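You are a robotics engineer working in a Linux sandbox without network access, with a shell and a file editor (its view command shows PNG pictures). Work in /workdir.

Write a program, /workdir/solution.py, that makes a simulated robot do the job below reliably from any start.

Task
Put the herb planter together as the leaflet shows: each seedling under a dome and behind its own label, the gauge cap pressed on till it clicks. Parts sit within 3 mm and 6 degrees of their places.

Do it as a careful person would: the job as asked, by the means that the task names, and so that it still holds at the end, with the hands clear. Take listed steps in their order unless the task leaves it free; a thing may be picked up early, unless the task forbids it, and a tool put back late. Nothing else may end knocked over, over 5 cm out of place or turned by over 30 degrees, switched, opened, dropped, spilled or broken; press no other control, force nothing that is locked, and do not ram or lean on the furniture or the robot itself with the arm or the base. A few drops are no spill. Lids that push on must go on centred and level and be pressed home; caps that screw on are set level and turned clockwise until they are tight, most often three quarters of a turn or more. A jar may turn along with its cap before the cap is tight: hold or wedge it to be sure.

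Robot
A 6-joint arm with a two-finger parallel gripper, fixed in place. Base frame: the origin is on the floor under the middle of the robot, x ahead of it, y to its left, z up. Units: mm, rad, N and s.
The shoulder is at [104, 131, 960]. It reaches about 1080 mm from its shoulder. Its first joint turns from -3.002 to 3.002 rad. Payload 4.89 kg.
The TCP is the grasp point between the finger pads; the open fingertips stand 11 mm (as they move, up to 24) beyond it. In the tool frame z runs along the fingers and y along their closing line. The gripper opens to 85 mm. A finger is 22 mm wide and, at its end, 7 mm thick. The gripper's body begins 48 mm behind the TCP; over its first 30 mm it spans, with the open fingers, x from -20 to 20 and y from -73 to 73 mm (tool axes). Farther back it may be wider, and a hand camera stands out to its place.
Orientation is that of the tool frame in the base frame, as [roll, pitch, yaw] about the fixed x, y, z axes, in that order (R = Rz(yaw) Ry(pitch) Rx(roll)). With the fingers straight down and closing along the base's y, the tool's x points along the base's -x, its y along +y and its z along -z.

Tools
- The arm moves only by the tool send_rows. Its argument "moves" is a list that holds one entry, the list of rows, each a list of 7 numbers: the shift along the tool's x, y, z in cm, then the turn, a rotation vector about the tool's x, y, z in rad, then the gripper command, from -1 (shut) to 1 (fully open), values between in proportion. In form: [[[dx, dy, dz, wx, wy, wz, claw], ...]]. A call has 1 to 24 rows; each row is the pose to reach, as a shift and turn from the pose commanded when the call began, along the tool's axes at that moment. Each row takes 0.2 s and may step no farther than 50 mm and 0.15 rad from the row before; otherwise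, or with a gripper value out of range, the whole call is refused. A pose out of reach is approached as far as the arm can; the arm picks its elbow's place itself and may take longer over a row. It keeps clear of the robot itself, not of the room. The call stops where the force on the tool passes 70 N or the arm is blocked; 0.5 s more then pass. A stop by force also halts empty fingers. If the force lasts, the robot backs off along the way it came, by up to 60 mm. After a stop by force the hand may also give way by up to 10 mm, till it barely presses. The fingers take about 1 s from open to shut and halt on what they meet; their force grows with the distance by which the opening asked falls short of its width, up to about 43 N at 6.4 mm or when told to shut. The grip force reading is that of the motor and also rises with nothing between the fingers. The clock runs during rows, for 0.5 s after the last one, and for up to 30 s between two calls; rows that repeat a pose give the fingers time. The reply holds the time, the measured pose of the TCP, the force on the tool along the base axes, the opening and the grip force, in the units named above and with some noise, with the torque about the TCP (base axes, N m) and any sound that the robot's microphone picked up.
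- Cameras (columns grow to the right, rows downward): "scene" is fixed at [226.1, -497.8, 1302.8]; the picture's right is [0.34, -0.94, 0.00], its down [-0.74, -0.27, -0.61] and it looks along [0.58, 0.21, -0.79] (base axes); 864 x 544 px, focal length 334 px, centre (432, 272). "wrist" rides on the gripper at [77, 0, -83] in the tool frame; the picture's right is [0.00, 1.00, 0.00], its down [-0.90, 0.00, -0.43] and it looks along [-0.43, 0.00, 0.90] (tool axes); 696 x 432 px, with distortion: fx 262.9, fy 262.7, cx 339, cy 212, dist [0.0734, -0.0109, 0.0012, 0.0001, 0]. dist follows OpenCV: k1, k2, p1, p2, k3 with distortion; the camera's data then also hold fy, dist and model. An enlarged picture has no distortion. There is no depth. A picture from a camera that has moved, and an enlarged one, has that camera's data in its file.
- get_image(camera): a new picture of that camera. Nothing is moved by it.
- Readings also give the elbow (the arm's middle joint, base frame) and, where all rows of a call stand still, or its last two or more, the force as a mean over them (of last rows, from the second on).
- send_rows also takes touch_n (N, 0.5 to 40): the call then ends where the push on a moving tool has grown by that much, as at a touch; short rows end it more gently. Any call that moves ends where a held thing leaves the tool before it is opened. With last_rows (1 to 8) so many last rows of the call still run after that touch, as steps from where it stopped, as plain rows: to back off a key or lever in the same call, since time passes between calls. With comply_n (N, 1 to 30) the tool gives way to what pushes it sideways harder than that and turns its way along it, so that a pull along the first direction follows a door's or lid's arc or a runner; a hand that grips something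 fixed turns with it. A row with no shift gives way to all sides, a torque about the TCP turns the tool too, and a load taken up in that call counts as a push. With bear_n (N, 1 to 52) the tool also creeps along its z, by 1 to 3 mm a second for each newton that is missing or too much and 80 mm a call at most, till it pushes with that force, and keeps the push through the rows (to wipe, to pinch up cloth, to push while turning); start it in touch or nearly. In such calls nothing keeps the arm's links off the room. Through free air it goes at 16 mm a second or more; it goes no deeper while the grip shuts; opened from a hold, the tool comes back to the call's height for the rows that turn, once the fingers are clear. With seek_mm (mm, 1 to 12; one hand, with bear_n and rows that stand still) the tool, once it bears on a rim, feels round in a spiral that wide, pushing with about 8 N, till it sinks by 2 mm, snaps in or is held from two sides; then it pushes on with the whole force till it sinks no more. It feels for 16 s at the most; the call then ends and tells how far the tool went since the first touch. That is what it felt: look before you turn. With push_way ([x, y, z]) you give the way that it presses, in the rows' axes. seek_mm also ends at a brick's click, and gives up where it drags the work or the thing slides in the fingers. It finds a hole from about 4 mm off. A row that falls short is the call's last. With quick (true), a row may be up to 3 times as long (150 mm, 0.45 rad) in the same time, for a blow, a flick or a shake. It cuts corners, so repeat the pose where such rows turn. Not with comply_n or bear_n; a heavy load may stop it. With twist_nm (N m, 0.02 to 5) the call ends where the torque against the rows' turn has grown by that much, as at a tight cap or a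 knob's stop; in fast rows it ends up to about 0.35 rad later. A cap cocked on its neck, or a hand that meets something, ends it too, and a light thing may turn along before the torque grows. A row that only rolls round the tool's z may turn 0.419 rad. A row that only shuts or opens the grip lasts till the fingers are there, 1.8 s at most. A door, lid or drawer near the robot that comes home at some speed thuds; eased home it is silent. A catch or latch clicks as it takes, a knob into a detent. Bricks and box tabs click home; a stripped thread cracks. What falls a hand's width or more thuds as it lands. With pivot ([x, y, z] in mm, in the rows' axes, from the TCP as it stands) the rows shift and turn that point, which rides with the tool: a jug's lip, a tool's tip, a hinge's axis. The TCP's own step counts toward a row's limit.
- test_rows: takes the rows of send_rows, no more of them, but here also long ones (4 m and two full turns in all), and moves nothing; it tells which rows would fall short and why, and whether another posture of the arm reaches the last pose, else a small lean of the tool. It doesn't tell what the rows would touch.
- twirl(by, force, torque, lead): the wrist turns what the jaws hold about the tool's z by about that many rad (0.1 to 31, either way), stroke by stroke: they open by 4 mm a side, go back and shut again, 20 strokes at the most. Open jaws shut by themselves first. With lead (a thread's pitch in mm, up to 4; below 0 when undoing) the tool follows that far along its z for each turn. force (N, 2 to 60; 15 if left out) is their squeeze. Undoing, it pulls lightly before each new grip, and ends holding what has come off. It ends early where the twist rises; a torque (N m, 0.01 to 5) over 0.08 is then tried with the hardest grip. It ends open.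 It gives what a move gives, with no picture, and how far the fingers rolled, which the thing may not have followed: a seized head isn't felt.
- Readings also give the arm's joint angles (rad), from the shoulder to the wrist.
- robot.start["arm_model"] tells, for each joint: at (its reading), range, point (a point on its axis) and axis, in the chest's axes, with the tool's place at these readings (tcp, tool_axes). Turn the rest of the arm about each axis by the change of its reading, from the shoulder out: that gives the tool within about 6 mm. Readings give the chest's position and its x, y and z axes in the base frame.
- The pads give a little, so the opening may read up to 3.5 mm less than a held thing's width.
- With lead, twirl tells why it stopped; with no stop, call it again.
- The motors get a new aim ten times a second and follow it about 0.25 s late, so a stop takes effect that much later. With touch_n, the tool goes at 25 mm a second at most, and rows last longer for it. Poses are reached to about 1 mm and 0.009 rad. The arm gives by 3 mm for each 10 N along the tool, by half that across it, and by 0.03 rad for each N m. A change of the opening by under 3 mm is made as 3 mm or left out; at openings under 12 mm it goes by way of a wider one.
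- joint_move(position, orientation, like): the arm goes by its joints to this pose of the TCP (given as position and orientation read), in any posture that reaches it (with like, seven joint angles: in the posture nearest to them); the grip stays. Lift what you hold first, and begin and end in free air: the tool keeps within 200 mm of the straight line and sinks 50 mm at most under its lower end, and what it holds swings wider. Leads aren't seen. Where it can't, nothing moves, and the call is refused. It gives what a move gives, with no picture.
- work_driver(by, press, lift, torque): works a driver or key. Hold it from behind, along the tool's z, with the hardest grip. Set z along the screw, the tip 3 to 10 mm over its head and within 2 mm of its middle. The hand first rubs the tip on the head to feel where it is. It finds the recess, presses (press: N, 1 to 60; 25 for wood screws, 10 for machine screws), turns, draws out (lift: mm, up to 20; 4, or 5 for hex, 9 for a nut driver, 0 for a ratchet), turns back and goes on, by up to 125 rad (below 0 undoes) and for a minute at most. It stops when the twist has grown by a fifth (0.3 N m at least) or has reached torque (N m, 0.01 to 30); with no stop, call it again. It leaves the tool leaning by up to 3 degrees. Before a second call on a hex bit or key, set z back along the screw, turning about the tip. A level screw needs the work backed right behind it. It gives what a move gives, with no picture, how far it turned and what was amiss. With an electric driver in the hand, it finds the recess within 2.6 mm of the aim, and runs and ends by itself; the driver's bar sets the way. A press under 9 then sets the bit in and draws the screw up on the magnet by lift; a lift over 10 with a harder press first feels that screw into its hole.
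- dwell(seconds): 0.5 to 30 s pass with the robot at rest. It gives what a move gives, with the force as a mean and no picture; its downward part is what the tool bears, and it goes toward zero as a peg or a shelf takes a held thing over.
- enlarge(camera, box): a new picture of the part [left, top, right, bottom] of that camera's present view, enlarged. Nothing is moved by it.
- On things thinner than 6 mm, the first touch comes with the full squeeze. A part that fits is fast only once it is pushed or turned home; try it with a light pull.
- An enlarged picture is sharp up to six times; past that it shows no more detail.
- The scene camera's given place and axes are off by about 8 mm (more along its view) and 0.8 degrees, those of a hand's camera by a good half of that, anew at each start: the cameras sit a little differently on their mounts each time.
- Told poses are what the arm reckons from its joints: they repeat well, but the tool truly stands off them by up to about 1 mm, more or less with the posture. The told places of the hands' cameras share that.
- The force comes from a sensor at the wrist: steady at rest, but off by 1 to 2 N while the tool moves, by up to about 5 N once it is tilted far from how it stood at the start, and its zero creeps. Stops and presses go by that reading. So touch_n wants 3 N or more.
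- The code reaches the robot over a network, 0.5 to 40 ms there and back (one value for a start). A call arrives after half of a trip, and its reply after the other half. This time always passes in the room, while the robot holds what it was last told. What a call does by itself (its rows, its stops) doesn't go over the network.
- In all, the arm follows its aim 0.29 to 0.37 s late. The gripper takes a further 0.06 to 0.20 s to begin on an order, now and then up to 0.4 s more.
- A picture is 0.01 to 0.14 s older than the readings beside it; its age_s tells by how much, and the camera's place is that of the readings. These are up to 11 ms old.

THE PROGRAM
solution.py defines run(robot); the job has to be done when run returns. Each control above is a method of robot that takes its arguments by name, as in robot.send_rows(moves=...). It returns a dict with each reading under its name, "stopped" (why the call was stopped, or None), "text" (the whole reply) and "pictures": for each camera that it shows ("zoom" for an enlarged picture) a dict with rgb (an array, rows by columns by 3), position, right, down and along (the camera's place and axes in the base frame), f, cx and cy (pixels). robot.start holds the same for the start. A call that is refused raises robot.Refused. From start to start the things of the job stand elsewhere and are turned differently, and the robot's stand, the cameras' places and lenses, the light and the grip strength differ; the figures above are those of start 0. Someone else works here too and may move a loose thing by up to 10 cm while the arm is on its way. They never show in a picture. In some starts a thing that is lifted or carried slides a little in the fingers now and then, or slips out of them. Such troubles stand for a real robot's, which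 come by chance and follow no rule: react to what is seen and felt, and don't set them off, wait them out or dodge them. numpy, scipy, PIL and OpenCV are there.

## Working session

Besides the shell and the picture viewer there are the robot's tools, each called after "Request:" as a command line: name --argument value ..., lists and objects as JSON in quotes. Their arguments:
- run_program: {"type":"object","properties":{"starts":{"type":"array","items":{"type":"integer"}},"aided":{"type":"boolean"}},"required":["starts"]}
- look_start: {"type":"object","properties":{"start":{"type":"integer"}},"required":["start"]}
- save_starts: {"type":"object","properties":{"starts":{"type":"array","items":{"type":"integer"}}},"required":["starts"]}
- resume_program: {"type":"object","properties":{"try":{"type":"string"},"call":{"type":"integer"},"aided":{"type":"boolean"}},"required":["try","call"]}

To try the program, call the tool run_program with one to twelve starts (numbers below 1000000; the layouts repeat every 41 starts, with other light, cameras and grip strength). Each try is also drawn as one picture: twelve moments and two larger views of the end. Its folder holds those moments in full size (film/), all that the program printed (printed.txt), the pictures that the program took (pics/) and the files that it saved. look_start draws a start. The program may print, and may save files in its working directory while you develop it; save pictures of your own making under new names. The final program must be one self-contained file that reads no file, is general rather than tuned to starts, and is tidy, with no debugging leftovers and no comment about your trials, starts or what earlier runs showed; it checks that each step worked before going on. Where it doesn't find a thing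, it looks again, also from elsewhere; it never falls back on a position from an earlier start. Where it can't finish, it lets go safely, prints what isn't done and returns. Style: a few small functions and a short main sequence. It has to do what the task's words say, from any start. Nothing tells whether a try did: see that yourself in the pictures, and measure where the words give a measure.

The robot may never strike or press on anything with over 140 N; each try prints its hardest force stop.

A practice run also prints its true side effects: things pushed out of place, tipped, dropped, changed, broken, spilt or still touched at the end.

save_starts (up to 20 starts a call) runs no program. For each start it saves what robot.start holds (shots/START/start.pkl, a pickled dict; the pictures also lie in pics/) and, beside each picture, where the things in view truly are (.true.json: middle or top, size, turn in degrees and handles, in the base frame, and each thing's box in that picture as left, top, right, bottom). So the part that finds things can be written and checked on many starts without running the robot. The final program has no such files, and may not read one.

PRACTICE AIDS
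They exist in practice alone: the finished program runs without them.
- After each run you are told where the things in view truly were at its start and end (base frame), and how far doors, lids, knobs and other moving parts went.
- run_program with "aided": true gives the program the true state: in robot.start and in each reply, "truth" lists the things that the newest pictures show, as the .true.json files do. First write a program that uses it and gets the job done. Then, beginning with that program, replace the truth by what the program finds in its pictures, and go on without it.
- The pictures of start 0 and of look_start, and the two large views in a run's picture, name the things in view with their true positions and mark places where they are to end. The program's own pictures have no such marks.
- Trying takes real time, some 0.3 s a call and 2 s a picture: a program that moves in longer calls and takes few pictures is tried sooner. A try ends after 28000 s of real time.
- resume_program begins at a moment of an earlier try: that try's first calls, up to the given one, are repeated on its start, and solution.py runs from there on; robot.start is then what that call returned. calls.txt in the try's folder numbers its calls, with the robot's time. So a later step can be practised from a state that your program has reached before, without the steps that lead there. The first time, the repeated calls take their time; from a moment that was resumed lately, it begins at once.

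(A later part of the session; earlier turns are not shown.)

```bash
cd /workdir && cat build.sh res.sh exp.sh && wc -l src/* && cat src/a_geometry.py src/b_shapes.py
```

```text
cat src/a_geometry.py src/b_shapes.py src/c_arm.py src/d_vision.py src/e_plan.py src/f_bench.py src/g_job.py > core.py
if [ "$1" = final ]; then cp core.py solution.py; else cat core.py src/z_debug.py > solution.py; fi
sh build.sh; (echo -n "_STATE = "; cat runs/$1/state_$2.txt; echo) >> solution.py
sh res.sh $1 $2; cat $3 >> solution.py
   72 src/a_geometry.py
  214 src/b_shapes.py
  101 src/c_arm.py
   56 src/collect.py
  268 src/d_vision.py
  113 src/e_plan.py
  179 src/f_bench.py
  234 src/g_job.py
  108 src/z_debug.py
 1345 total
"""Assembles the herb planter in the leaflet's order, guided by the hand camera and by touch.

Lengths are in mm and poses are 4x4 matrices. A part's frame has its origin in the middle of its
foot and z up. The planter's frame has x toward the gauge and y toward the back.
"""
import re
from contextlib import suppress
from dataclasses import dataclass
from itertools import cycle, product

import cv2
import numpy as np
from numpy.linalg import inv, norm
from scipy.linalg import block_diag
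from scipy.ndimage import maximum_filter
from scipy.optimize import least_squares
from scipy.spatial.transform import Rotation

X, Y, Z = np.eye(3)
DEG = np.pi / 180


class Trouble(Exception):
    """A step could not be done."""


# ---------------------------------------------------------------- geometry

def frame(place=(0, 0, 0), turn=(0, 0, 0)):
    pose = np.eye(4)
    pose[:3, :3] = Rotation.from_rotvec(turn).as_matrix()
    pose[:3, 3] = place
    return pose


def spin(angle):
    return frame(turn=angle * Z)


def shifted(pose, by):
    return frame(by) @ pose


def apply(pose, points):
    return points @ pose[:3, :3].T + pose[:3, 3]


def unit(v):
    return v / np.maximum(norm(v, axis=-1, keepdims=True), 1e-9)


def turn_of(pose):
    return Rotation.from_matrix(pose[:3, :3]).as_rotvec()


def heading(v):
    return np.arctan2(v[1], v[0])


def wrap(angle):
    return (angle + np.pi) % (2 * np.pi) - np.pi


def facing(pose, back):
    """The pose, or the same turned by half a turn, whichever has its y that way."""
    return pose @ spin(np.pi * (pose[:3, 1] @ back < 0))


def leaning(tilt):
    """The tool pointing down, its camera toward +x and its fingers leaning that way by tilt."""
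    return frame(turn=np.pi * X) @ frame(turn=tilt * Y)



# ---------------------------------------------------------------- shapes

def ring(z, radius, x=0.0, y=0.0):
    """A level circle as an array of (point, direction) pairs."""
    angle = np.linspace(0, 2 * np.pi, int(20 + radius), endpoint=False)[:, None]
    out = np.cos(angle) * X + np.sin(angle) * Y
    return np.stack([(x, y, z) + radius * out, np.cross(Z, out)], axis=1)


def line(start, end):
    way = np.subtract(end, start)
    count = int(2.2 * np.sqrt(norm(way)))
    points = start + way * (np.arange(count)[:, None] + 0.5) / count
    return np.stack([points, np.tile(unit(way), (count, 1))], axis=1)


def loop(*corners):
    return np.vstack([line(a, b) for a, b in zip(corners, corners[1:] + corners[:1])])


def rectangle(x0, x1, y0, y1, z):
    return loop((x0, y0, z), (x1, y0, z), (x1, y1, z), (x0, y1, z))


def signed_distance(excess):
    return norm(np.maximum(excess, 0), axis=0) + np.minimum(np.max(excess, axis=0), 0)


@dataclass
class Cone:
    z0: float
    r0: float
    z1: float
    r1: float
    colour: str = ""
    bore: float = -1e3
    outlined: bool = True

    def __post_init__(self):
        radius = max(self.r0, self.r1)
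        self.low, self.high = (-radius, -radius, self.z0), (radius, radius, self.z1)

    def distance(self, points):
        r, z = np.hypot(points[..., 0], points[..., 1]), points[..., 2]
        radius = np.interp(z, (self.z0, self.z1), (self.r0, self.r1))
        return signed_distance(np.stack([np.maximum(r - radius, self.bore - r), np.maximum(self.z0 - z, z - self.z1)]))

    def skin(self):
        shares = np.linspace(0.15, 0.85, 2 + int((self.z1 - self.z0) / 15))
        rings = [ring(self.z0 + t * (self.z1 - self.z0), self.r0 + t * (self.r1 - self.r0)) for t in shares]
        rings += [ring(z, (max(self.bore, 0) + r) / 2) for z, r in ((self.z0, self.r0), (self.z1, self.r1))]
        return np.vstack(rings)[::2, 0]

    def outline(self, eye):
        """The two straight edges that show from the eye."""
        radius = self.r0 + (self.r1 - self.r0) * (eye[2] - self.z0) / (self.z1 - self.z0)
        if not self.outlined or abs(radius) > 0.8 * norm(eye[:2]):
            return []
        sides = [spin(heading(eye) + sign * np.arccos(radius / norm(eye[:2])))[:3, 0] for sign in (1, -1)]
        return [line(self.r0 * side + self.z0 * Z, self.r1 * side + self.z1 * Z) for side in sides]


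@dataclass
class Box:
    low: tuple
    high: tuple
    colour: str = ""

    def distance(self, points):
        return signed_distance(np.moveaxis(np.maximum(self.low - points, points - self.high), -1, 0))

    def skin(self):
        faces = []
        for axis in range(3):
            marks = [np.linspace(a, b, 2 * int(np.sqrt(b - a) / 1.7 + 1) + 1)[1::2] for a, b in zip(self.low, self.high)]
            marks[axis] = self.low[axis], self.high[axis]
            faces += product(*marks)
        return np.array(faces, float)

    def corners(self):
        return np.array(list(product(*zip(self.low, self.high))), float)

    def outline(self, eye):
        return []


@dataclass
class Grip:
    """Where a part is held (from foot upward, over length), how wide it is there, and the hand's openings."""
    foot: tuple
    length: float
    width: float
    wide: float
    closing: tuple = (0,)
    slack: float = 8

    def holds(self, reading):
        return reading["finger_force"] > 1.5 and 0.5 * self.width < reading["gripper_width"] < self.width + 3.5


@dataclass(eq=False)
class Shape:
    name: str
    colour: str
    solids: list
    edges: list = ()
    rests: list = ()
    grip: Grip = None
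    holder: "Shape" = None
    falls: list = ()

    def __post_init__(self):
        self.round = isinstance(self.solids[0], Cone)
        self.skin = np.vstack([solid.skin() for solid in self.solids])
        self.paint = np.vstack([solid.skin() for solid in self.solids if solid.colour == self.colour])
        self.middle = (self.skin.min(axis=0) + self.skin.max(axis=0)) / 2
        self.size = norm(self.skin - self.middle, axis=1).max()


@dataclass(eq=False)
class Thing:
    shape: Shape
    pose: np.ndarray
    match: float = 0

    @property
    def middle(self):
        return apply(self.pose, self.shape.middle)

    @property
    def upright(self):
        return self.pose[2, 2] > 0.8

    @property
    def in_holder(self):
        return self.shape.holder and self.upright and abs(self.pose[2, 3] - self.shape.rests[0][2, 3]) < 1

    def distance(self, points):
        local = apply(inv(self.pose), points)
        return np.min([solid.distance(local) for solid in self.shape.solids], axis=0)


TABLE = 740.0
POT_XS, HOLE_Y, GAUGE_X, SLOT_Y = (-104, -32, 40), 14, 108, -37
GENTLY = (37.4, 34.3, 31.2, 28.1, 25)  # a root plug is crushed if the fingers meet it at speed


def standing(height=0):
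    return frame((TABLE + height) * Z)


def lying(z0, r0, z1, r1):
    """The pose in which two rings of a round part lie on the table."""
    slope = np.arctan2(r1 - r0, z1 - z0)
    return frame((TABLE + r0 * np.cos(slope) - z0 * np.sin(slope)) * Z, (np.pi / 2 - slope) * Y)


def seedling(name, colour, crown):
    return Shape(name, colour, [Cone(0, 11.5, 59.5, 16.1), crown], [ring(59.5, 16.1), ring(0, 11.5)],
                 [standing(5)], Grip((0, 0, 45), 15, 29.7, 50, closing=GENTLY, slack=12), PLUG_SOCKET,
                 falls=[lying(0, 11.5, 59.5, 16.1)])


def label(name, colour):
    return Shape(name, colour, [Box((-23, -1.5, 24), (23, 1.5, 48), colour), Box((-6, -1.5, 0), (6, 1.5, 24))],
                 [loop((-23, y, 24), (23, y, 24), (23, y, 48), (-23, y, 48)) for y in (-1.5, 1.5)]
                 + [line((x, y, 4), (x, y, 24)) for x, y in product((-6, 6), (-1.5, 1.5))],
                 [standing(10)], Grip((0, 0, 30), 18, 2.7, 22, slack=11), LABEL_SOCKET,
                 falls=[frame((TABLE + 1.5) * Z, -90 * DEG * X)])


PLUG_SOCKET = Shape("socket", "", [Cone(0, 18.7, 22.3, 18.7, bore=15.6)], [ring(22.3, 15.6), ring(22.3, 18.7), ring(0, 19)])
GAUGE_SOCKET = Shape("socket", "", [Cone(-1, 11, 23, 11)])
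LABEL_SOCKET = Shape("socket", "", [Box((-8, -3, -1), (8, 3, 17))])
TROUGH = Shape("trough", "sage",
               [Box((-150, -60, 0), (150, 60, 6), "sage")]
               + [Box((-150, y, 6), (150, y + 4, 69.2), "sage") for y in (-60, 56)]
               + [Box((x, -60, 6), (x + 4, 60, 69.2), "sage") for x in (-150, 146)],
               [rectangle(-150, 150, -60, 60, 69.2), rectangle(-146, 146, -56, 56, 69.2)],
               [standing()])
DECK = Shape("deck", "white",
             [Box((-143, -53, 0), (143, 53, 5), "white"), Box((-133.7, -44, 5), (69.7, -30, 20), "white")],
             [rectangle(-143, 143, -53, 53, 5), ring(5, 10.65, GAUGE_X, HOLE_Y)]
             + [ring(5, 21.2, x, HOLE_Y) for x in POT_XS]
             + [rectangle(x - 6.85, x + 6.85, SLOT_Y - 3.6, SLOT_Y + 3.6, 20) for x in POT_XS],
             [standing()], Grip((-5, SLOT_Y, 8), 12, 14.1, 34, slack=5))
LEAFLET = Shape("leaflet", "white", [Box((-210, 0, 0), (210, 3, 305), "white"), Box((-210, 3, 50), (210, 90, 200), "clear")],
                [line((-210, 0, 0), (210, 0, 0))] + [line((x, 0, 0), (x, 0, 200)) for x in (-210, 210)],
                [frame((TABLE + 3) * Z, -30 * DEG * X)])
POT = Shape("pot", "clay",
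            [Cone(0, 16, 46.6, 20.5, "clay"), Cone(46.6, 26.85, 50, 26.85, "clay", 17.35, outlined=False),
             Cone(46.6, 26.85, 57.9, 26.9, "clay", 24.9)],
            [ring(57.9, 26.9), ring(57.9, 25.3), ring(46.6, 26.85), ring(50, 17.35), ring(0, 16)],
            [standing()], Grip((0, 0, 46), 12, 52, 72, closing=(48,), slack=6), falls=[lying(0, 16, 46.6, 26.85)])
SEEDLINGS = [seedling("basil seedling", "leaf", Cone(72, 14, 88, 8, "leaf", outlined=False)),
             seedling("purple basil seedling", "purple", Cone(72, 14, 88, 8, "purple", outlined=False)),
             seedling("chive seedling", "blade", Cone(62, 5, 94, 9, "blade", outlined=False))]
TUBE = Shape("gauge tube", "blue", [Cone(0, 10, 26, 10), Cone(26, 10, 88, 10, "blue", 6.5)], [ring(88, 10), ring(88, 8), ring(0, 10)],
             [standing(10)], Grip((0, 0, 64), 24, 19.5, 40), GAUGE_SOCKET, falls=[lying(0, 10, 88, 10)])
FLOAT = Shape("gauge float", "red", [Cone(0, 5.5, 30, 5.5), Cone(30, 2, 90.7, 2), Cone(90.7, 5.5, 105.2, 5.5, "red")],
              [ring(105.2, 5.5), ring(90.7, 5.5), ring(30, 5.5)],
              [standing(10)], Grip((0, 0, 89), 17, 10.8, 32), GAUGE_SOCKET, falls=[lying(0, 5.5, 105, 5.5)])
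CAP = Shape("gauge cap", "blue",
            [Cone(0, 13, 10.7, 13, "blue"), Cone(10.7, 10.5, 49.7, 10.5, "clear"), Cone(49.7, 10.5, 53.3, 10.1, "blue", outlined=False)],
            [ring(0, 13), ring(10.7, 13), ring(49.7, 10.5), ring(53.3, 10.1)],
            [standing(), lying(0, 13, 54, 10.5)], Grip((0, 0, 20), 34, 20.7, 42))
DOME = Shape("dome", "white",
             [Cone(0, 23.65, 55.6, 23.65, "clear"), Cone(55.6, 23.65, 64.6, 7.3, "clear", outlined=False),
              Cone(64.6, 7.3, 74, 7.4, "white")],
             [ring(55.6, 23.65), ring(0, 23.65), ring(64.6, 7.3), ring(74, 7.4)],
             [standing()], Grip((0, 0, 65.5), 9.5, 15.3, 36), falls=[lying(0, 23.65, 55.6, 23.65)])
LABELS = [label("basil label", "green"), label("purple basil label", "purple"), label("chive label", "yellow")]
```

```bash
cd /workdir && cat src/c_arm.py src/d_vision.py
```

```text
# ---------------------------------------------------------------- the arm

BASE = np.array([60.0, 0.0, 960.0])
UPPER_ARM, FOREARM, WRIST_ASIDE, WRIST_LINK, HAND_LENGTH = 425.0, 392.0, 133.5, 100.0, 242.0


@dataclass
class Posture:
    swing: float
    roll: float
    reachable: bool
    balls: np.ndarray


def posture(tool):
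    """The first and last joint angles at a tool pose, and balls that cover wrist and forearm."""
    along = tool[:3, 2]
    wrist = tool[:3, 3] - HAND_LENGTH * along - BASE
    swing = heading(wrist) - np.arcsin(min(1, WRIST_ASIDE / norm(wrist[:2])))
    out = np.array([np.cos(swing), np.sin(swing), 0])
    aside = np.cross(Z, out)
    link = unit(np.cross(along, aside))
    roll = np.arctan2(np.cross(-link, tool[:3, 0]) @ along, -link @ tool[:3, 0])
    knuckle = wrist - WRIST_LINK * link - WRIST_ASIDE * aside
    span = norm(knuckle)
    bend = np.arccos(np.clip((UPPER_ARM**2 + span**2 - FOREARM**2) / (2 * UPPER_ARM * span), -1, 1))
    rise = np.arctan2(knuckle[2], knuckle @ out) + bend
    elbow = UPPER_ARM * (np.cos(rise) * out + np.sin(rise) * Z)
    centres = np.vstack([np.linspace(elbow, knuckle, 6), np.linspace(knuckle, wrist - WRIST_LINK * link, 3),
                         wrist, wrist + 50 * along]) + BASE
    reachable = 240 < span < UPPER_ARM + FOREARM - 6 and abs(roll) < 2.93 and abs(along @ aside) < 0.9
    return Posture(swing, roll, reachable, np.column_stack([centres, np.full(len(centres), 55)]))


def glide(start, end, step, turn_step=0.14):
    """Poses on the straight way from start to end, turning the way round that the last joint allows."""
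    a, b = posture(start), posture(end)
    quat = Rotation.from_matrix((end @ inv(start))[:3, :3]).as_quat()
    wanted = (b.swing - a.swing) - (b.roll - a.roll)
    twist = wanted + wrap(2 * np.arctan2(quat[2], quat[3]) - wanted)
    lean = turn_of(inv(spin(twist) @ start) @ end)
    way = end[:3, 3] - start[:3, 3]
    count = int(max(1, np.ceil(norm(way) / step), np.ceil(np.hypot(twist, norm(lean)) * 1.05 / turn_step)))
    poses = []
    for t in np.arange(1, count + 1) / count:
        pose = spin(twist * t) @ start @ frame(turn=lean * t)
        pose[:3, 3] = start[:3, 3] + way * t
        poses.append(pose)
    return poses


class Arm:
    """Sends absolute poses as rows and keeps track of the pose last commanded."""

    def __init__(self, robot):
        self.robot = robot
        self.reading = robot.start
        self.aim = self.pose
        self.opening = self.width
        self.free_moves = 1
        self.clicked = False

    @property
    def pose(self):
        return frame(self.reading["position"], Rotation.from_euler("xyz", self.reading["orientation"]).as_rotvec())

    @property
    def width(self):
        return self.reading["gripper_width"]

    def send(self, poses, **options):
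        """Runs through the poses; False if the robot stopped on the way."""
        claw = float(np.clip(self.opening / 42.5 - 1, -1, 1))
        for first in range(0, len(poses), 20):
            steps = [inv(self.aim) @ pose for pose in poses[first:first + 20]]
            rows = [[*map(float, step[:3, 3] / 10), *map(float, turn_of(step)), claw] for step in steps]
            try:
                self.reading = self.robot.send_rows(moves=[rows], **options)
            except self.robot.Refused as refusal:
                raise Trouble(f"a move was refused: {refusal}") from refusal
            self.aim = self.aim @ steps[-1]
            self.clicked |= bool(re.search("heard:.*(snap|click)", self.reading["text"]))
            if self.reading["stopped"]:
                self.aim, self.free_moves = self.pose, 1
                return False
        return True

    def move(self, target, step=40, **options):
        """Goes straight to the target in rows of that length; False if it did not get there."""
        if not self.send(glide(self.aim, target, step) + [target], **options):
            return False
        miss = inv(self.aim) @ self.pose
        self.free_moves = self.free_moves + 1 if norm(miss[:3, 3]) < 4 else 1
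        self.aim = self.aim @ frame(miss[:3, 3] / self.free_moves, turn_of(miss) / self.free_moves)
        return self.free_moves > 1

    def grip(self, opening):
        self.opening = opening
        self.send([self.aim])



# ---------------------------------------------------------------- vision

# For each colour: its hue, how far the hue may stray, and the ranges of saturation and brightness.
COLOURS = {"sage": (145, 50, 0.05, 0.7, 0.1, 9), "clay": (13, 10, 0.5, 9, 0.05, 9), "red": (2, 13, 0.45, 9, 0.2, 9),
           "blue": (214, 22, 0.22, 9, 0.05, 9), "green": (105, 35, 0.3, 9, 0.15, 9), "leaf": (100, 30, 0.3, 9, 0.33, 9),
           "blade": (110, 40, 0.3, 9, 0.04, 0.3), "purple": (300, 40, 0.22, 9, 0.08, 9),
           "yellow": (51, 9.5, 0.44, 9, 0.2, 9), "white": (0, 360, 0.001, 0.14, 0.55, 9)}


def ramp(excess, softness):
    return np.clip(0.5 + excess / softness, 0, 1)


def camera_pose(picture):
    return np.vstack([np.column_stack([picture[key] for key in ("right", "down", "along", "position")]), (0, 0, 0, 1)])


class View:
    """An enlarged picture, with maps of its edge directions and colours."""

    def __init__(self, picture, mount, blockers=()):
        self.told = camera_pose(picture)
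        self.pose, self.blockers = self.told @ mount, list(blockers)
        self.focal, self.centre = picture["f"], np.array([picture["cx"], picture["cy"]]) - 0.5
        self.image = cv2.GaussianBlur(picture["rgb"].astype(np.float32), (0, 0), 0.8)
        self.hsv = cv2.cvtColor(self.image / 255, cv2.COLOR_RGB2HSV)
        self.colours = {}
        log = np.log(cv2.GaussianBlur(self.image, (0, 0), 0.8) + 25)
        slope = cv2.Sobel(log, -1, 1, 0, scale=1 / 8) + 1j * cv2.Sobel(log, -1, 0, 1, scale=1 / 8)
        twice = (slope**2).sum(axis=2)
        self.edges = twice / (np.abs(twice) + 0.003)
        self.edges = self.edges * 0.6 + 0.4 * (blurred(self.edges.real, 2) + 1j * blurred(self.edges.imag, 2))

    def colour(self, name):
        """How well each pixel has that colour, from 0 to 1."""
        if name not in self.colours:
            hue, spread, palest, richest, darkest, lightest = COLOURS[name]
            h, s, v = np.moveaxis(self.hsv, 2, 0)
            self.colours[name] = (ramp(1 - abs((h - hue + 180) % 360 - 180) / spread, 0.6)
                                  * ramp((s + 0.002) / palest - 1, 0.45) * ramp(1 - s / richest, 0.8)
                                  * ramp(v / darkest - 1, 0.8) * ramp(1 - v / lightest, 0.6))
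        return self.colours[name]

    def pixels(self, points):
        local = (points - self.pose[:3, 3]) @ self.pose[:3, :3]
        return local[..., :2] / np.maximum(local[..., 2:], 1) * self.focal + self.centre

    def point(self, pixel, height):
        ray = self.pose[:3, :3] @ np.append((pixel - self.centre) / self.focal, 1)
        return self.pose[:3, 3] + ray * (height - self.pose[2, 3]) / ray[2]

    def holds(self, pixels, margin=0):
        return ((pixels > margin) & (pixels < np.array(self.image.shape[1::-1]) - 1 - margin)).all(axis=-1)

    def read(self, layer, pixels):
        inside = self.holds(pixels)
        columns, rows = np.moveaxis(np.round(pixels * inside[..., None]).astype(int), -1, 0)
        return layer[rows, columns] * inside


def blurred(layer, sigma):
    return cv2.GaussianBlur(np.ascontiguousarray(layer, np.float32), (0, 0), sigma)


def visible(points, eye, things):
    """Which points have nothing between them and the eye."""
    seen = np.ones(len(points), bool)
    for thing in things:
        if norm(np.cross(thing.middle - eye, unit(points - eye)), axis=1).min(initial=1e9) > thing.shape.size + 5:
            continue
        back = inv(thing.pose)
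        starts = apply(back, points)
        rays = apply(back, eye) - starts + 1e-6
        for solid in (solid for solid in thing.shape.solids if solid.colour != "clear"):
            crossings = np.sort([(solid.low - starts) / rays, (solid.high - starts) / rays], axis=0)
            enter, leave = crossings[0].max(axis=1).clip(0), crossings[1].min(axis=1).clip(None, 0.8)
            hit = np.nonzero(seen & (enter < leave))[0]
            inside = starts[hit] + np.linspace(enter[hit], leave[hit], 24)[..., None] * rays[hit]
            seen[hit] = solid.distance(inside).min(axis=0) > -0.15
    return seen


class Sight:
    """The edges and coloured points of a thing that a view should show, in the thing's frame."""

    def __init__(self, thing, view, others):
        shape, eye = thing.shape, view.pose[:3, 3]
        others = [other for other in view.blockers + others if other is not thing]
        self.view, self.colour = view, view.colour(shape.colour)
        whole = [thing, Thing(shape.holder, thing.pose)] if thing.in_holder else [thing]
        edges = np.vstack([edge for piece in whole for edge in piece.shape.edges]
                          + [edge for solid in shape.solids for edge in solid.outline(apply(inv(thing.pose), eye))])
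        points, paint = apply(thing.pose, edges[:, 0]), apply(thing.pose, shape.paint)
        facing = visible(points, eye, whole) & (points[:, 2] > TABLE - 3)
        painted = visible(paint, eye, [thing]) & (thing.distance(paint + unit(eye - paint)) > 0.25)
        self.edges = edges[facing & visible(points, eye, others)]
        self.paint = shape.paint[painted & visible(paint, eye, others)]
        self.shown = min(view.holds(view.pixels(apply(thing.pose, seen))).sum() / max(there.sum(), 1)
                         for seen, there in ((self.edges[:, 0], facing), (self.paint, painted)))

    def rate(self, poses):
        """For each pose, how well the edges and the colour match the picture, each up to 1."""
        def pixels(points):
            return self.view.pixels(points @ poses[:, :3, :3].transpose(0, 2, 1) + poses[:, None, :3, 3])

        def mean(values, at):
            return values.sum(axis=1) / np.maximum(self.view.holds(at).sum(axis=1), 0.6 * at.shape[1] + 4)

        at, paint = pixels(self.edges[:, 0]), pixels(self.paint)
        way = unit(pixels(self.edges.sum(axis=1)) - at) @ (1, -1j)
        edges = mean(-(self.view.read(self.view.edges, at) * way**2).real, at)
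        return edges, mean(self.view.read(self.colour, paint), paint)

    def match(self, pose):
        edges, colour = np.clip(self.rate(pose[None]), 0, 1)[:, 0]
        return edges * ramp(colour - 0.2, 0.4)


def varied(thing, changes):
    """The thing's pose, shifted and turned about its middle by each row of changes."""
    poses = np.tile(np.eye(4), (len(changes), 1, 1))
    poses[:, :3, :3] = Rotation.from_rotvec(changes[:, 3:]).as_matrix()
    poses[:, :3, 3] = changes[:, :3] + thing.middle - poses[:, :3, :3] @ thing.middle
    return poses @ thing.pose


def search(thing, sights, spread, rounds=6, caution=0.0):
    """Moves the thing to the best match that a narrowing random search finds; returns its rating."""
    noise = np.random.default_rng(0).normal
    best = np.zeros((1, len(spread)))
    for shrink in 0.55 ** np.arange(rounds):
        tries = np.vstack([best, np.repeat(best, 240 // len(best), axis=0) + shrink * noise(size=(240, len(spread)))])
        edges, colour = np.mean([sight.rate(varied(thing, tries @ spread)) for sight in sights], axis=0)
        ratings = edges + np.minimum(colour, 0.4) + 0.15 * colour - caution * norm(tries, axis=1)
        best = tries[np.argsort(-ratings)[:12]]
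    thing.pose = varied(thing, best[:1] @ spread)[0]
    return ratings.max()


def edge_offsets(thing, sight, reach):
    """Finds each edge within reach (mm) in the picture.

    Returns the points, the ways across their edges, and the offsets found that way, all in mm.
    """
    view = sight.view
    points = apply(thing.pose, sight.edges[:, 0])
    rays = points - view.pose[:3, 3]
    across = unit(np.cross(rays, sight.edges[:, 1] @ thing.pose[:3, :3].T))
    at = view.pixels(points)
    normal = unit(view.pixels(points + sight.edges[:, 1] @ thing.pose[:3, :3].T) - at)[:, ::-1] * (1, -1)
    scale = ((view.pixels(points + across) - at) * normal).sum(axis=1)
    window = max(2.5, reach * np.median(abs(scale)))
    steps = np.arange(-window - 1, window + 1.01, 0.5)
    track = at[:, None] + steps[:, None] * normal[:, None]
    sideways = normal[:, None, ::-1] * (2, -2)
    profile = sum(cv2.remap(view.image, (track + k * sideways).astype(np.float32), None, cv2.INTER_LINEAR)
                  for k in (-1, 0, 1))
    slope = norm(profile[:, 2:] - profile[:, :-2], axis=2)
    peak = (slope * np.exp(-0.5 * (steps[1:-1] / window) ** 2)).argmax(axis=1).clip(1, slope.shape[1] - 2)
    before, top, after = (slope[np.arange(len(peak)), peak + k] for k in (-1, 0, 1))
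    found = (top > np.maximum(before, after)) & (top > 6) & view.holds(at, window + 4)
    offsets = steps[peak + 1] + 0.25 * (before - after) / np.minimum(before - 2 * top + after, -1e-6)
    return points[found], across[found], offsets[found] / scale[found]


def refine(things, views, others, spread, mount_spread=np.zeros((6, 6)), reaches=(2.5, 1.5, 1, 0.6, 0.6)):
    """Fits the things' poses, and the camera's mount as far as it may vary, to the edges in the views."""
    spreads = block_diag(*[spread] * len(things), mount_spread)
    strayed = np.zeros(len(spreads))
    for reach in reaches:
        slopes, offsets = [np.zeros((0, len(spreads)))], [np.zeros(0)]
        for (k, thing), view in product(enumerate(things), views):
            sight = Sight(thing, view, others)
            if len(sight.edges):
                points, across, offset = edge_offsets(thing, sight, reach)
                slope = np.zeros((len(points), spreads.shape[1]))
                slope[:, 6 * k:6 * k + 6] = np.hstack([across, np.cross(points - thing.middle, across)])
                slope[:, -6:] = -np.hstack([across @ view.pose[:3, :3],
                                            np.cross(points - view.pose[:3, 3], across) @ view.pose[:3, :3]])
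                slopes.append(slope @ spreads.T)
                offsets.append(offset)
        slopes, offsets, step = np.vstack(slopes), np.hstack(offsets), np.zeros(len(spreads))
        for _ in range(5):
            weighted = slopes.T / ((0.3 * reach) ** 2 + (offsets - slopes @ step) ** 2) / 8
            step = np.linalg.solve(weighted @ slopes + np.eye(len(step)), weighted @ offsets - strayed)
        strayed += step
        *changes, mount_change = (step @ spreads).reshape(-1, 6)
        for thing, change in zip(things, changes):
            thing.pose = varied(thing, change[None])[0]
        for view in views:
            view.pose = view.pose @ frame(mount_change[:3], mount_change[3:])
    for thing in things:
        thing.match = np.mean([Sight(thing, view, others).match(thing.pose) for view in views])


def refit(thing, views, others, spread, rounds=4, caution=0.0):
    """Fits a thing to the views, starting from where it is thought to be; returns its match."""
    search(thing, [Sight(thing, view, others) for view in views], spread, rounds, caution)
    refine([thing], views, others, spread)
    return thing.match


def on_level(thing, shift, turn=None):
    """The spread of poses of a thing that may have slid and turned on its level."""
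    turn = 0 if thing.shape.round and thing.upright else turn or shift / thing.shape.size / 2
    return np.diag([shift, shift, 0, 0, 0, turn])


def guesses(shape, view, rest):
    """Poses at which the shape's colour forms a patch like the shape's own, the likeliest first."""
    centre = apply(rest, shape.paint).mean(axis=0)
    count = 1 if shape.round and rest[2, 2] > 0.8 else 24
    poses = [spin(2 * np.pi * k / count) @ shifted(rest, -centre) for k in range(count)]
    middle = view.point(np.array(view.image.shape[1::-1]) / 2, centre[2])
    patches = np.array([view.pixels(middle + apply(pose, shape.paint)) - view.pixels(middle) for pose in poses])
    shrink = max(1, np.percentile(norm(patches, axis=2), 95) / 12)
    layer = cv2.resize(view.colour(shape.colour), None, fx=1 / shrink, fy=1 / shrink, interpolation=cv2.INTER_AREA)
    responses = []
    for patch in patches / shrink:
        kernel = np.histogram2d(*patch.T[::-1], bins=np.arange(-30.5, 31), density=True)[0]
        kernel = blurred(kernel, 1) - blurred(kernel, min(6, 1.3 * patch.std()))
        responses.append(cv2.filter2D(layer, -1, kernel, borderType=cv2.BORDER_CONSTANT))
    responses = np.array(responses)
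    peaks = (responses == maximum_filter(responses, (5, 9, 9), mode="wrap")) & (responses > max(0.04, responses.max() / 3))
    return [shifted(poses[k], view.point((np.array([column, row]) + 0.5) * shrink, centre[2]))
            for k, row, column in np.argwhere(peaks)[np.argsort(-responses[peaks])]]


def detect(shape, view, others, rests):
    """The things of that shape that the view shows in one of the resting poses."""
    found = []
    for rest in rests:
        spread = on_level(Thing(shape, rest), 2 + 0.06 * shape.size, 0.12)
        things = [Thing(shape, pose) for pose in guesses(shape, view, rest)]
        for thing in [t for t in things if all(other.distance(t.middle) > 8 for other in others)][:12]:
            if search(thing, [Sight(thing, view, others)], spread) > 0.5:
                refine([thing], [view], others, spread)
                found.append(thing)
    return distinct(found)


def distinct(things):
    """The things, best match first, without those that stand in the place of a better one."""
    kept = []
    for thing in sorted(things, key=lambda t: -t.match):
        if thing.match > 0.12 and all(norm((thing.middle - k.middle)[:2]) > 0.6 * k.shape.size for k in kept):
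            kept.append(thing)
    return kept


def fit_mount(views, sightings):
    """How the camera truly sits on the hand, from where one thing seems to lie in several views."""
    thing = Thing(sightings[0].shape, sightings[0].pose)
    points = thing.shape.skin
    pixels = [view.pixels(apply(seen.pose, points)) for view, seen in zip(views, sightings)]

    def errors(x):
        thing.pose = frame((x[6], x[7], TABLE), x[8] * Z)
        for view in views:
            view.pose = view.told @ frame(x[:3], x[3:6])
        return np.hstack([(view.pixels(apply(thing.pose, points)) - at).ravel() for view, at in zip(views, pixels)])

    guess = [*np.zeros(6), *thing.pose[:2, 3], heading(thing.pose[:3, 0])]
    errors(least_squares(errors, guess, x_scale="jac").x)
    refine([thing], views, [], np.diag([3, 3, 0.3, 0.002, 0.002, 0.03]), np.diag([3, 3, 3, 0.01, 0.01, 0.01]))
    return inv(views[0].told) @ views[0].pose, thing
```

```bash
cd /workdir && cat src/e_plan.py src/f_bench.py
```

```text
# ---------------------------------------------------------------- planning

def fingertip(opening):
    """How far the fingertips stand beyond the TCP."""
    return 11 + 53.8 * (np.sqrt(1 - ((opening / 2 - 5.2) / 57.15) ** 2) - 0.758)


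def hand(opening):
    """The gripper and its camera, in the tool frame."""
    half, tip = opening / 2, fingertip(opening)
    solids = [Box((-20, -half - 42, tip - 74), (20, half + 42, tip - 60)), Box((-20, -66, -95), (20, 66, tip - 74)),
              Cone(-200, 45, -63, 43), Box((40, -20, -130), (100, 20, -86)), Box((-65, -20, -145), (-40, 20, -100))]
    for width, thickness, first, last in (11, 7.5, 0, 20), (12, 14, 20, 36), (14, 24, 36, 45), (14, 32, 45, 60):
        solids += [Box((-width, y, tip - last), (width, y + thickness, tip - first)) for y in (half, -half - thickness)]
    return Shape("hand", "", solids)


def hull(shape):
    """Points all over a shape, its corners included."""
    return np.vstack([shape.skin] + [solid.corners() for solid in shape.solids if isinstance(solid, Box)])


def gaps(tool, points, things, floor=TABLE):
    """The least distance of the arm and of points that ride with the tool from the floor and from each thing."""
    balls = posture(tool).balls
    points = np.vstack([apply(tool, points), balls[:, :3]])
    radii = np.pad(balls[:, 3], (len(points) - len(balls), 0))
    found = [(points[:, 2] - radii).min() - floor]
    for thing in things:
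        near = norm(points - thing.middle, axis=1) < thing.shape.size + radii + 25
        if near.any():
            found.append((thing.distance(points[near]) - radii[near]).min())
    return np.array(found)


def awkwardness(tool, points, things):
    """How cramped a working pose is; infinite if the arm cannot take it or rise from it."""
    if not all(posture(shifted(tool, rise * Z)).reachable for rise in (0, 110)):
        return np.inf
    room = gaps(tool, points, things)
    if room.min() < 0.5:
        return np.inf
    return (np.maximum(0, 14 - room) ** 2).sum() + 3 * posture(tool).roll ** 2


def grasps(shape, tilt):
    """The tool poses, in the part's frame, that hold it with the fingers leaning by tilt."""
    grip, dip = shape.grip, abs(np.sin(tilt))
    toward_corner = np.clip(11 - (grip.length - 9) / max(dip, 1e-3), 0, 8)
    contact = frame((np.sign(tilt) * toward_corner, 0, -fingertip(grip.width)))
    return [frame(grip.foot + (11 - toward_corner) * dip * Z) @ spin(turn) @ leaning(tilt) @ contact
            for turn in np.arange(0, 360, 10 if shape.round else 180) * DEG]


def best_seating(shape, grasp, seat, things):
    """The cost and the part's pose for putting it in its seat; a round part may be turned at will."""
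    points = hull(hand(shape.grip.width + shape.grip.slack))
    seats = [seat @ spin(turn) for turn in np.arange(0, 360, 10 if shape.round else 360) * DEG]
    return min(((awkwardness(pose @ grasp, points, things), pose) for pose in seats), key=lambda option: option[0])


def best_grasp(part, seat, things):
    """The grasp that best suits both the part's place and its seat."""
    points, others = hull(hand(part.shape.grip.wide)), [thing for thing in things if thing is not part]
    least, best = np.inf, None
    for tilt in sorted(range(-80, 81, 5), key=abs):
        if tilt**2 / 8 > least:
            break
        options = [(awkwardness(part.pose @ g, points, others), g) for g in grasps(part.shape, tilt * DEG)]
        for cost, grasp in sorted(options, key=lambda option: option[0])[:1 if part.shape.round else 2]:
            if cost < least:
                cost += tilt**2 / 8 + best_seating(part.shape, grasp, seat, others)[0]
                if cost < least:
                    least, best = cost, grasp
    if best is None:
        raise Trouble(f"no grasp reaches the {part.shape.name}")
    return best


def raised(tool, level):
    """The pose lifted to that level, and drawn in toward the robot as far as its reach demands."""
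    tool = shifted(tool, max(0, level - tool[2, 3]) * Z)
    inward = unit((BASE - tool[:3, 3]) * (1, 1, 0))
    return next((pose for pose in (shifted(tool, way * inward) for way in range(0, 300, 10))
                 if posture(pose).reachable), tool)


def route(start, goal, points, things, floor):
    """The corners of the lowest way up, across and down that keeps clear of everything."""
    def room(a, b, height):
        return min(gaps(pose, points, things, height).min() if posture(pose).reachable else -1
                   for pose in glide(a, b, 15))

    least = min(room(start, start, TABLE), room(goal, goal, TABLE), 12) - 1
    for level in min(start[2, 3], goal[2, 3]) + np.arange(0, 400, 20):
        a, b = raised(start, level), raised(goal, level)
        if room(a, b, floor) > 14 and min(room(start, a, TABLE), room(b, goal, TABLE)) > max(least, -0.5):
            return [a, b, goal]
    raise Trouble("no free way was found")


def viewpoint(target, distance, side, slant, turn=0):
    """A tool pose that looks down at the target from that side, or from nearer the robot if need be."""
    tool = spin(side + np.pi) @ frame(turn=-slant * Y) @ spin(np.pi + turn) @ leaning(12 * DEG)
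    sight = np.array([77, 0, -83]) + distance * np.array([-np.sin(12 * DEG), 0, np.cos(12 * DEG)])
    axis = unit(np.cross(Z, BASE - target))
    for lean in np.arange(0, 70, 4) * DEG:
        pose = frame(target, lean * axis) @ tool @ frame(-sight)
        if posture(pose).reachable:
            return pose
    raise Trouble("a place cannot be looked at")


# ---------------------------------------------------------------- the robot at its table

class Bench:
    """The robot, what it knows to be on the table, and what it holds."""

    def __init__(self, robot):
        self.robot, self.arm = robot, Arm(robot)
        self.camera = robot.start["pictures"]["wrist"]
        self.lens = inv(self.arm.pose) @ camera_pose(self.camera)
        self.mount, self.calibrated = np.eye(4), False
        self.planter, self.fixtures, self.loose = {}, [], []
        self.held = self.grasp = self.origin = None
        self.angles = cycle(np.array([(0, 20), (25, 10), (-25, 28)]) * DEG)

    @property
    def things(self):
        return [*self.planter.values(), *self.fixtures, *self.loose]

    def look(self, points, margin):
        """An enlarged picture of the hand camera that shows the points."""
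        camera = self.camera
        local = apply(inv(self.arm.pose @ self.lens), points)
        depth = np.maximum(local[:, 2:], 30)
        squared = ((local[:, :2] / depth) ** 2).sum(axis=1, keepdims=True).clip(0, 2)
        bent = 1 + camera["dist"][0] * squared + camera["dist"][1] * squared**2
        pixels = local[:, :2] / depth * bent * camera["f"] + (camera["cx"], camera["cy"])
        pad, size = margin * camera["f"] / depth.mean(), np.array(camera["rgb"].shape[1::-1])
        box = [*np.clip(pixels.min(axis=0) - pad, 0, size - 40), *np.clip(pixels.max(axis=0) + pad, 40, size)]
        picture = self.robot.enlarge(camera="wrist", box=[float(side) for side in box])["pictures"]["zoom"]
        blockers = [Thing(hand(self.arm.width), self.arm.pose)]
        if self.held:
            self.held.pose = self.arm.pose @ inv(self.grasp)
            blockers.append(self.held)
        return View(picture, self.mount, blockers)

    def look_at(self, thing, margin=10):
        return self.look(apply(thing.pose, thing.shape.skin), margin)

    def look_from(self, target, reach, distance, side, slant, turn=0):
        self.travel(viewpoint(target, distance, side, slant, turn))
        field = rectangle(-reach, reach, -1.5 * reach, 1.5 * reach, 0)[:, 0]
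        return self.look(target + apply(spin(side + turn), field), 0)

    def look_around(self, target, reach, distance):
        """Three views of a place, from different sides."""
        side = heading(-self.planter["trough"].pose[:3, 1])
        return [self.look_from(target, reach, distance, side + aside * DEG, slant * DEG, -aside * DEG)
                for aside, slant in ((0, 5), (-50, 30), (50, 30))]

    def travel(self, goal):
        """Takes the hand, and what it holds, to the goal without touching anything."""
        points = hull(hand(max(self.arm.width, self.arm.opening)))
        if self.held:
            points = np.vstack([points, apply(inv(self.grasp), hull(self.held.shape))])
        for corner in route(self.arm.aim, goal, points, self.things, TABLE + (30 if self.held else 110)):
            if abs(corner - self.arm.aim).max() > 0.5 or norm(turn_of(inv(corner) @ self.arm.aim)) > 0.01:
                self.move(corner)

    def reaches(self, goal, step=40, **options):
        """Moves straight toward the goal and tells whether it got there; Trouble if the held part is lost."""
        for _ in range(3):
            arrived = self.arm.move(goal, step, **options)
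            if self.held and not self.held.shape.grip.holds(self.arm.reading):
                name, self.held = self.held.shape.name, None
                raise Trouble(f"the {name} slipped out of the fingers")
            if "left the tool" not in str(self.arm.reading["stopped"]):
                break
        return arrived

    def move(self, goal, step=40, **options):
        if not self.reaches(goal, step, **options):
            raise Trouble(f"the arm did not get through ({self.arm.reading['stopped']})")

    def rise(self, height):
        self.move(raised(self.arm.aim, self.arm.aim[2, 3] + height), step=12)

    def track(self, thing, view, shift=2.5):
        """Refits a thing that should be about where it was; Trouble if it is not there."""
        if refit(thing, [view], self.things, on_level(thing, shift), caution=0.04) < 0.25:
            raise Trouble(f"the {thing.shape.name} is not where it was")


def find_anywhere(bench, shape):
    """Looks round the robot until a large thing shows."""
    for bearing in np.array([-30, 0, -60, 30, 60, -90, 90]) * DEG:
        target = BASE * (1, 1, 0) + TABLE * Z + 630 * spin(bearing)[:3, 0]
        found = detect(shape, bench.look_from(target, 300, 520, bearing + np.pi, 0), [], shape.rests)
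        if found and found[0].match > 0.5:
            return found[0]
    raise Trouble(f"the {shape.name} was not found")


def calibrate(bench):
    """Finds how the camera sits on the hand by looking at the deck from several sides."""
    deck, views, sightings = find_anywhere(bench, DECK), [], []
    side = heading(BASE - deck.middle)
    for distance, slant, turn in (330, 0, 0), (300, 12, 80), (240, 30, 0), (300, 12, -80), (250, -12, 0):
        view = bench.look_from(deck.middle, 150, distance, side, slant * DEG, turn * DEG)
        seen = Thing(DECK, deck.pose)
        search(seen, [Sight(seen, view, [])], on_level(seen, 10, 0.02))
        refine([seen], [view], [], np.diag([5, 5, 5, 0.01, 0.01, 0.02]))
        views.append(view)
        sightings.append(seen)
    mount, deck = fit_mount(views, sightings)
    if min(Sight(deck, view, []).match(deck.pose) for view in views) < 0.5:
        raise Trouble("the camera could not be calibrated")
    bench.mount, bench.calibrated = mount, True


def find_all(shape, views, others, rests):
    """The things of that shape on which the views agree, best first."""
    found = distinct([thing for view in views for thing in detect(shape, view, others, rests) if thing.match > 0.25])
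    for thing in found:
        showing = [view for view in views if Sight(thing, view, others).shown > 0.6]
        if showing:
            refit(thing, showing, others, on_level(thing, 3, 0.05))
        thing.match *= min(1, 0.4 + 0.3 * len(showing))
    return [thing for thing in distinct(found) if thing.match > 0.25]


def find_leaflet(trough, views):
    """The leaflet that stands behind the trough and faces it, as a list of one or none."""
    def behind(leaflet):
        pose = inv(trough.pose) @ leaflet.pose
        return abs(pose[0, 3]) < 350 and 60 < pose[1, 3] < 400 and pose[0, 0] > 0.8

    guessed = [Thing(LEAFLET, pose) for view in views for pose in guesses(LEAFLET, view, LEAFLET.rests[0])]
    leaflets = list(filter(behind, guessed))[:24]
    for leaflet in leaflets:
        showing = [view for view in views if Sight(leaflet, view, []).shown > 0.3] or views
        search(leaflet, [Sight(leaflet, view, []) for view in showing], on_level(leaflet, 25, 0.1), rounds=7)
        refine([leaflet], showing, [], on_level(leaflet, 10, 0.05), reaches=(6, 3, 1.5))
    return distinct(leaflets)[:1]


def look_over(bench):
    """Views that cover the whole table, taken from another angle each time."""
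    if not bench.planter:
        trough = bench.planter["trough"] = find_anywhere(bench, TROUGH)
        trough.pose = facing(trough.pose, trough.middle - BASE)
    trough = bench.planter["trough"]
    aside, slant = next(bench.angles)
    spots = [(x, y, 30) for row, y in enumerate((-150, 30, 210)) for x in (380, 120, -140, -400)[::(-1) ** row]]
    views = [bench.look_from(spot, 180, 410, heading(-trough.pose[:3, 1]) + aside, slant, -aside)
             for spot in apply(trough.pose, np.array(spots))]
    for found in find_all(TROUGH, views, [*bench.planter.values()][1:], TROUGH.rests)[:1]:
        moved = facing(found.pose, trough.pose[:3, 1]) @ inv(trough.pose)
        for thing in bench.planter.values():
            thing.pose = moved @ thing.pose
    return views


def still_there(thing, views, others):
    enough = max(0.25, 0.6 * thing.match)
    showing = [view for view in views if Sight(thing, view, others).shown > 0.6]
    return showing and refit(thing, showing, others, on_level(thing, 2), caution=0.04) > enough


def survey(bench, wanted):
    """Finds the planter, the leaflet and the parts that are still wanted, looking again while any is missing."""
    for _ in range(3):
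        untouched = not bench.planter
        views = look_over(bench)
        trough = bench.planter["trough"]
        bench.fixtures = bench.fixtures or find_leaflet(trough, views)
        bench.loose = [thing for thing in bench.loose if still_there(thing, views, bench.things)]
        missing = {shape: wanted.count(shape) - sum(thing.shape is shape for thing in bench.loose) for shape in wanted}
        found = [thing for shape in missing if missing[shape]
                 for thing in find_all(shape, views, bench.things, [*shape.rests, *(() if untouched else shape.falls)])]
        for thing in sorted(found, key=lambda t: -t.match + max(0, norm(t.middle - trough.middle) - 550) / 500):
            if missing[thing.shape] and all(other.distance(thing.middle) > 12 for other in bench.loose):
                if thing.shape in LABELS and thing.in_holder:
                    thing.pose = facing(thing.pose, trough.pose[:3, 1])
                bench.loose.append(thing)
                missing[thing.shape] -= 1
        if bench.fixtures and not any(missing.values()):
            return
```

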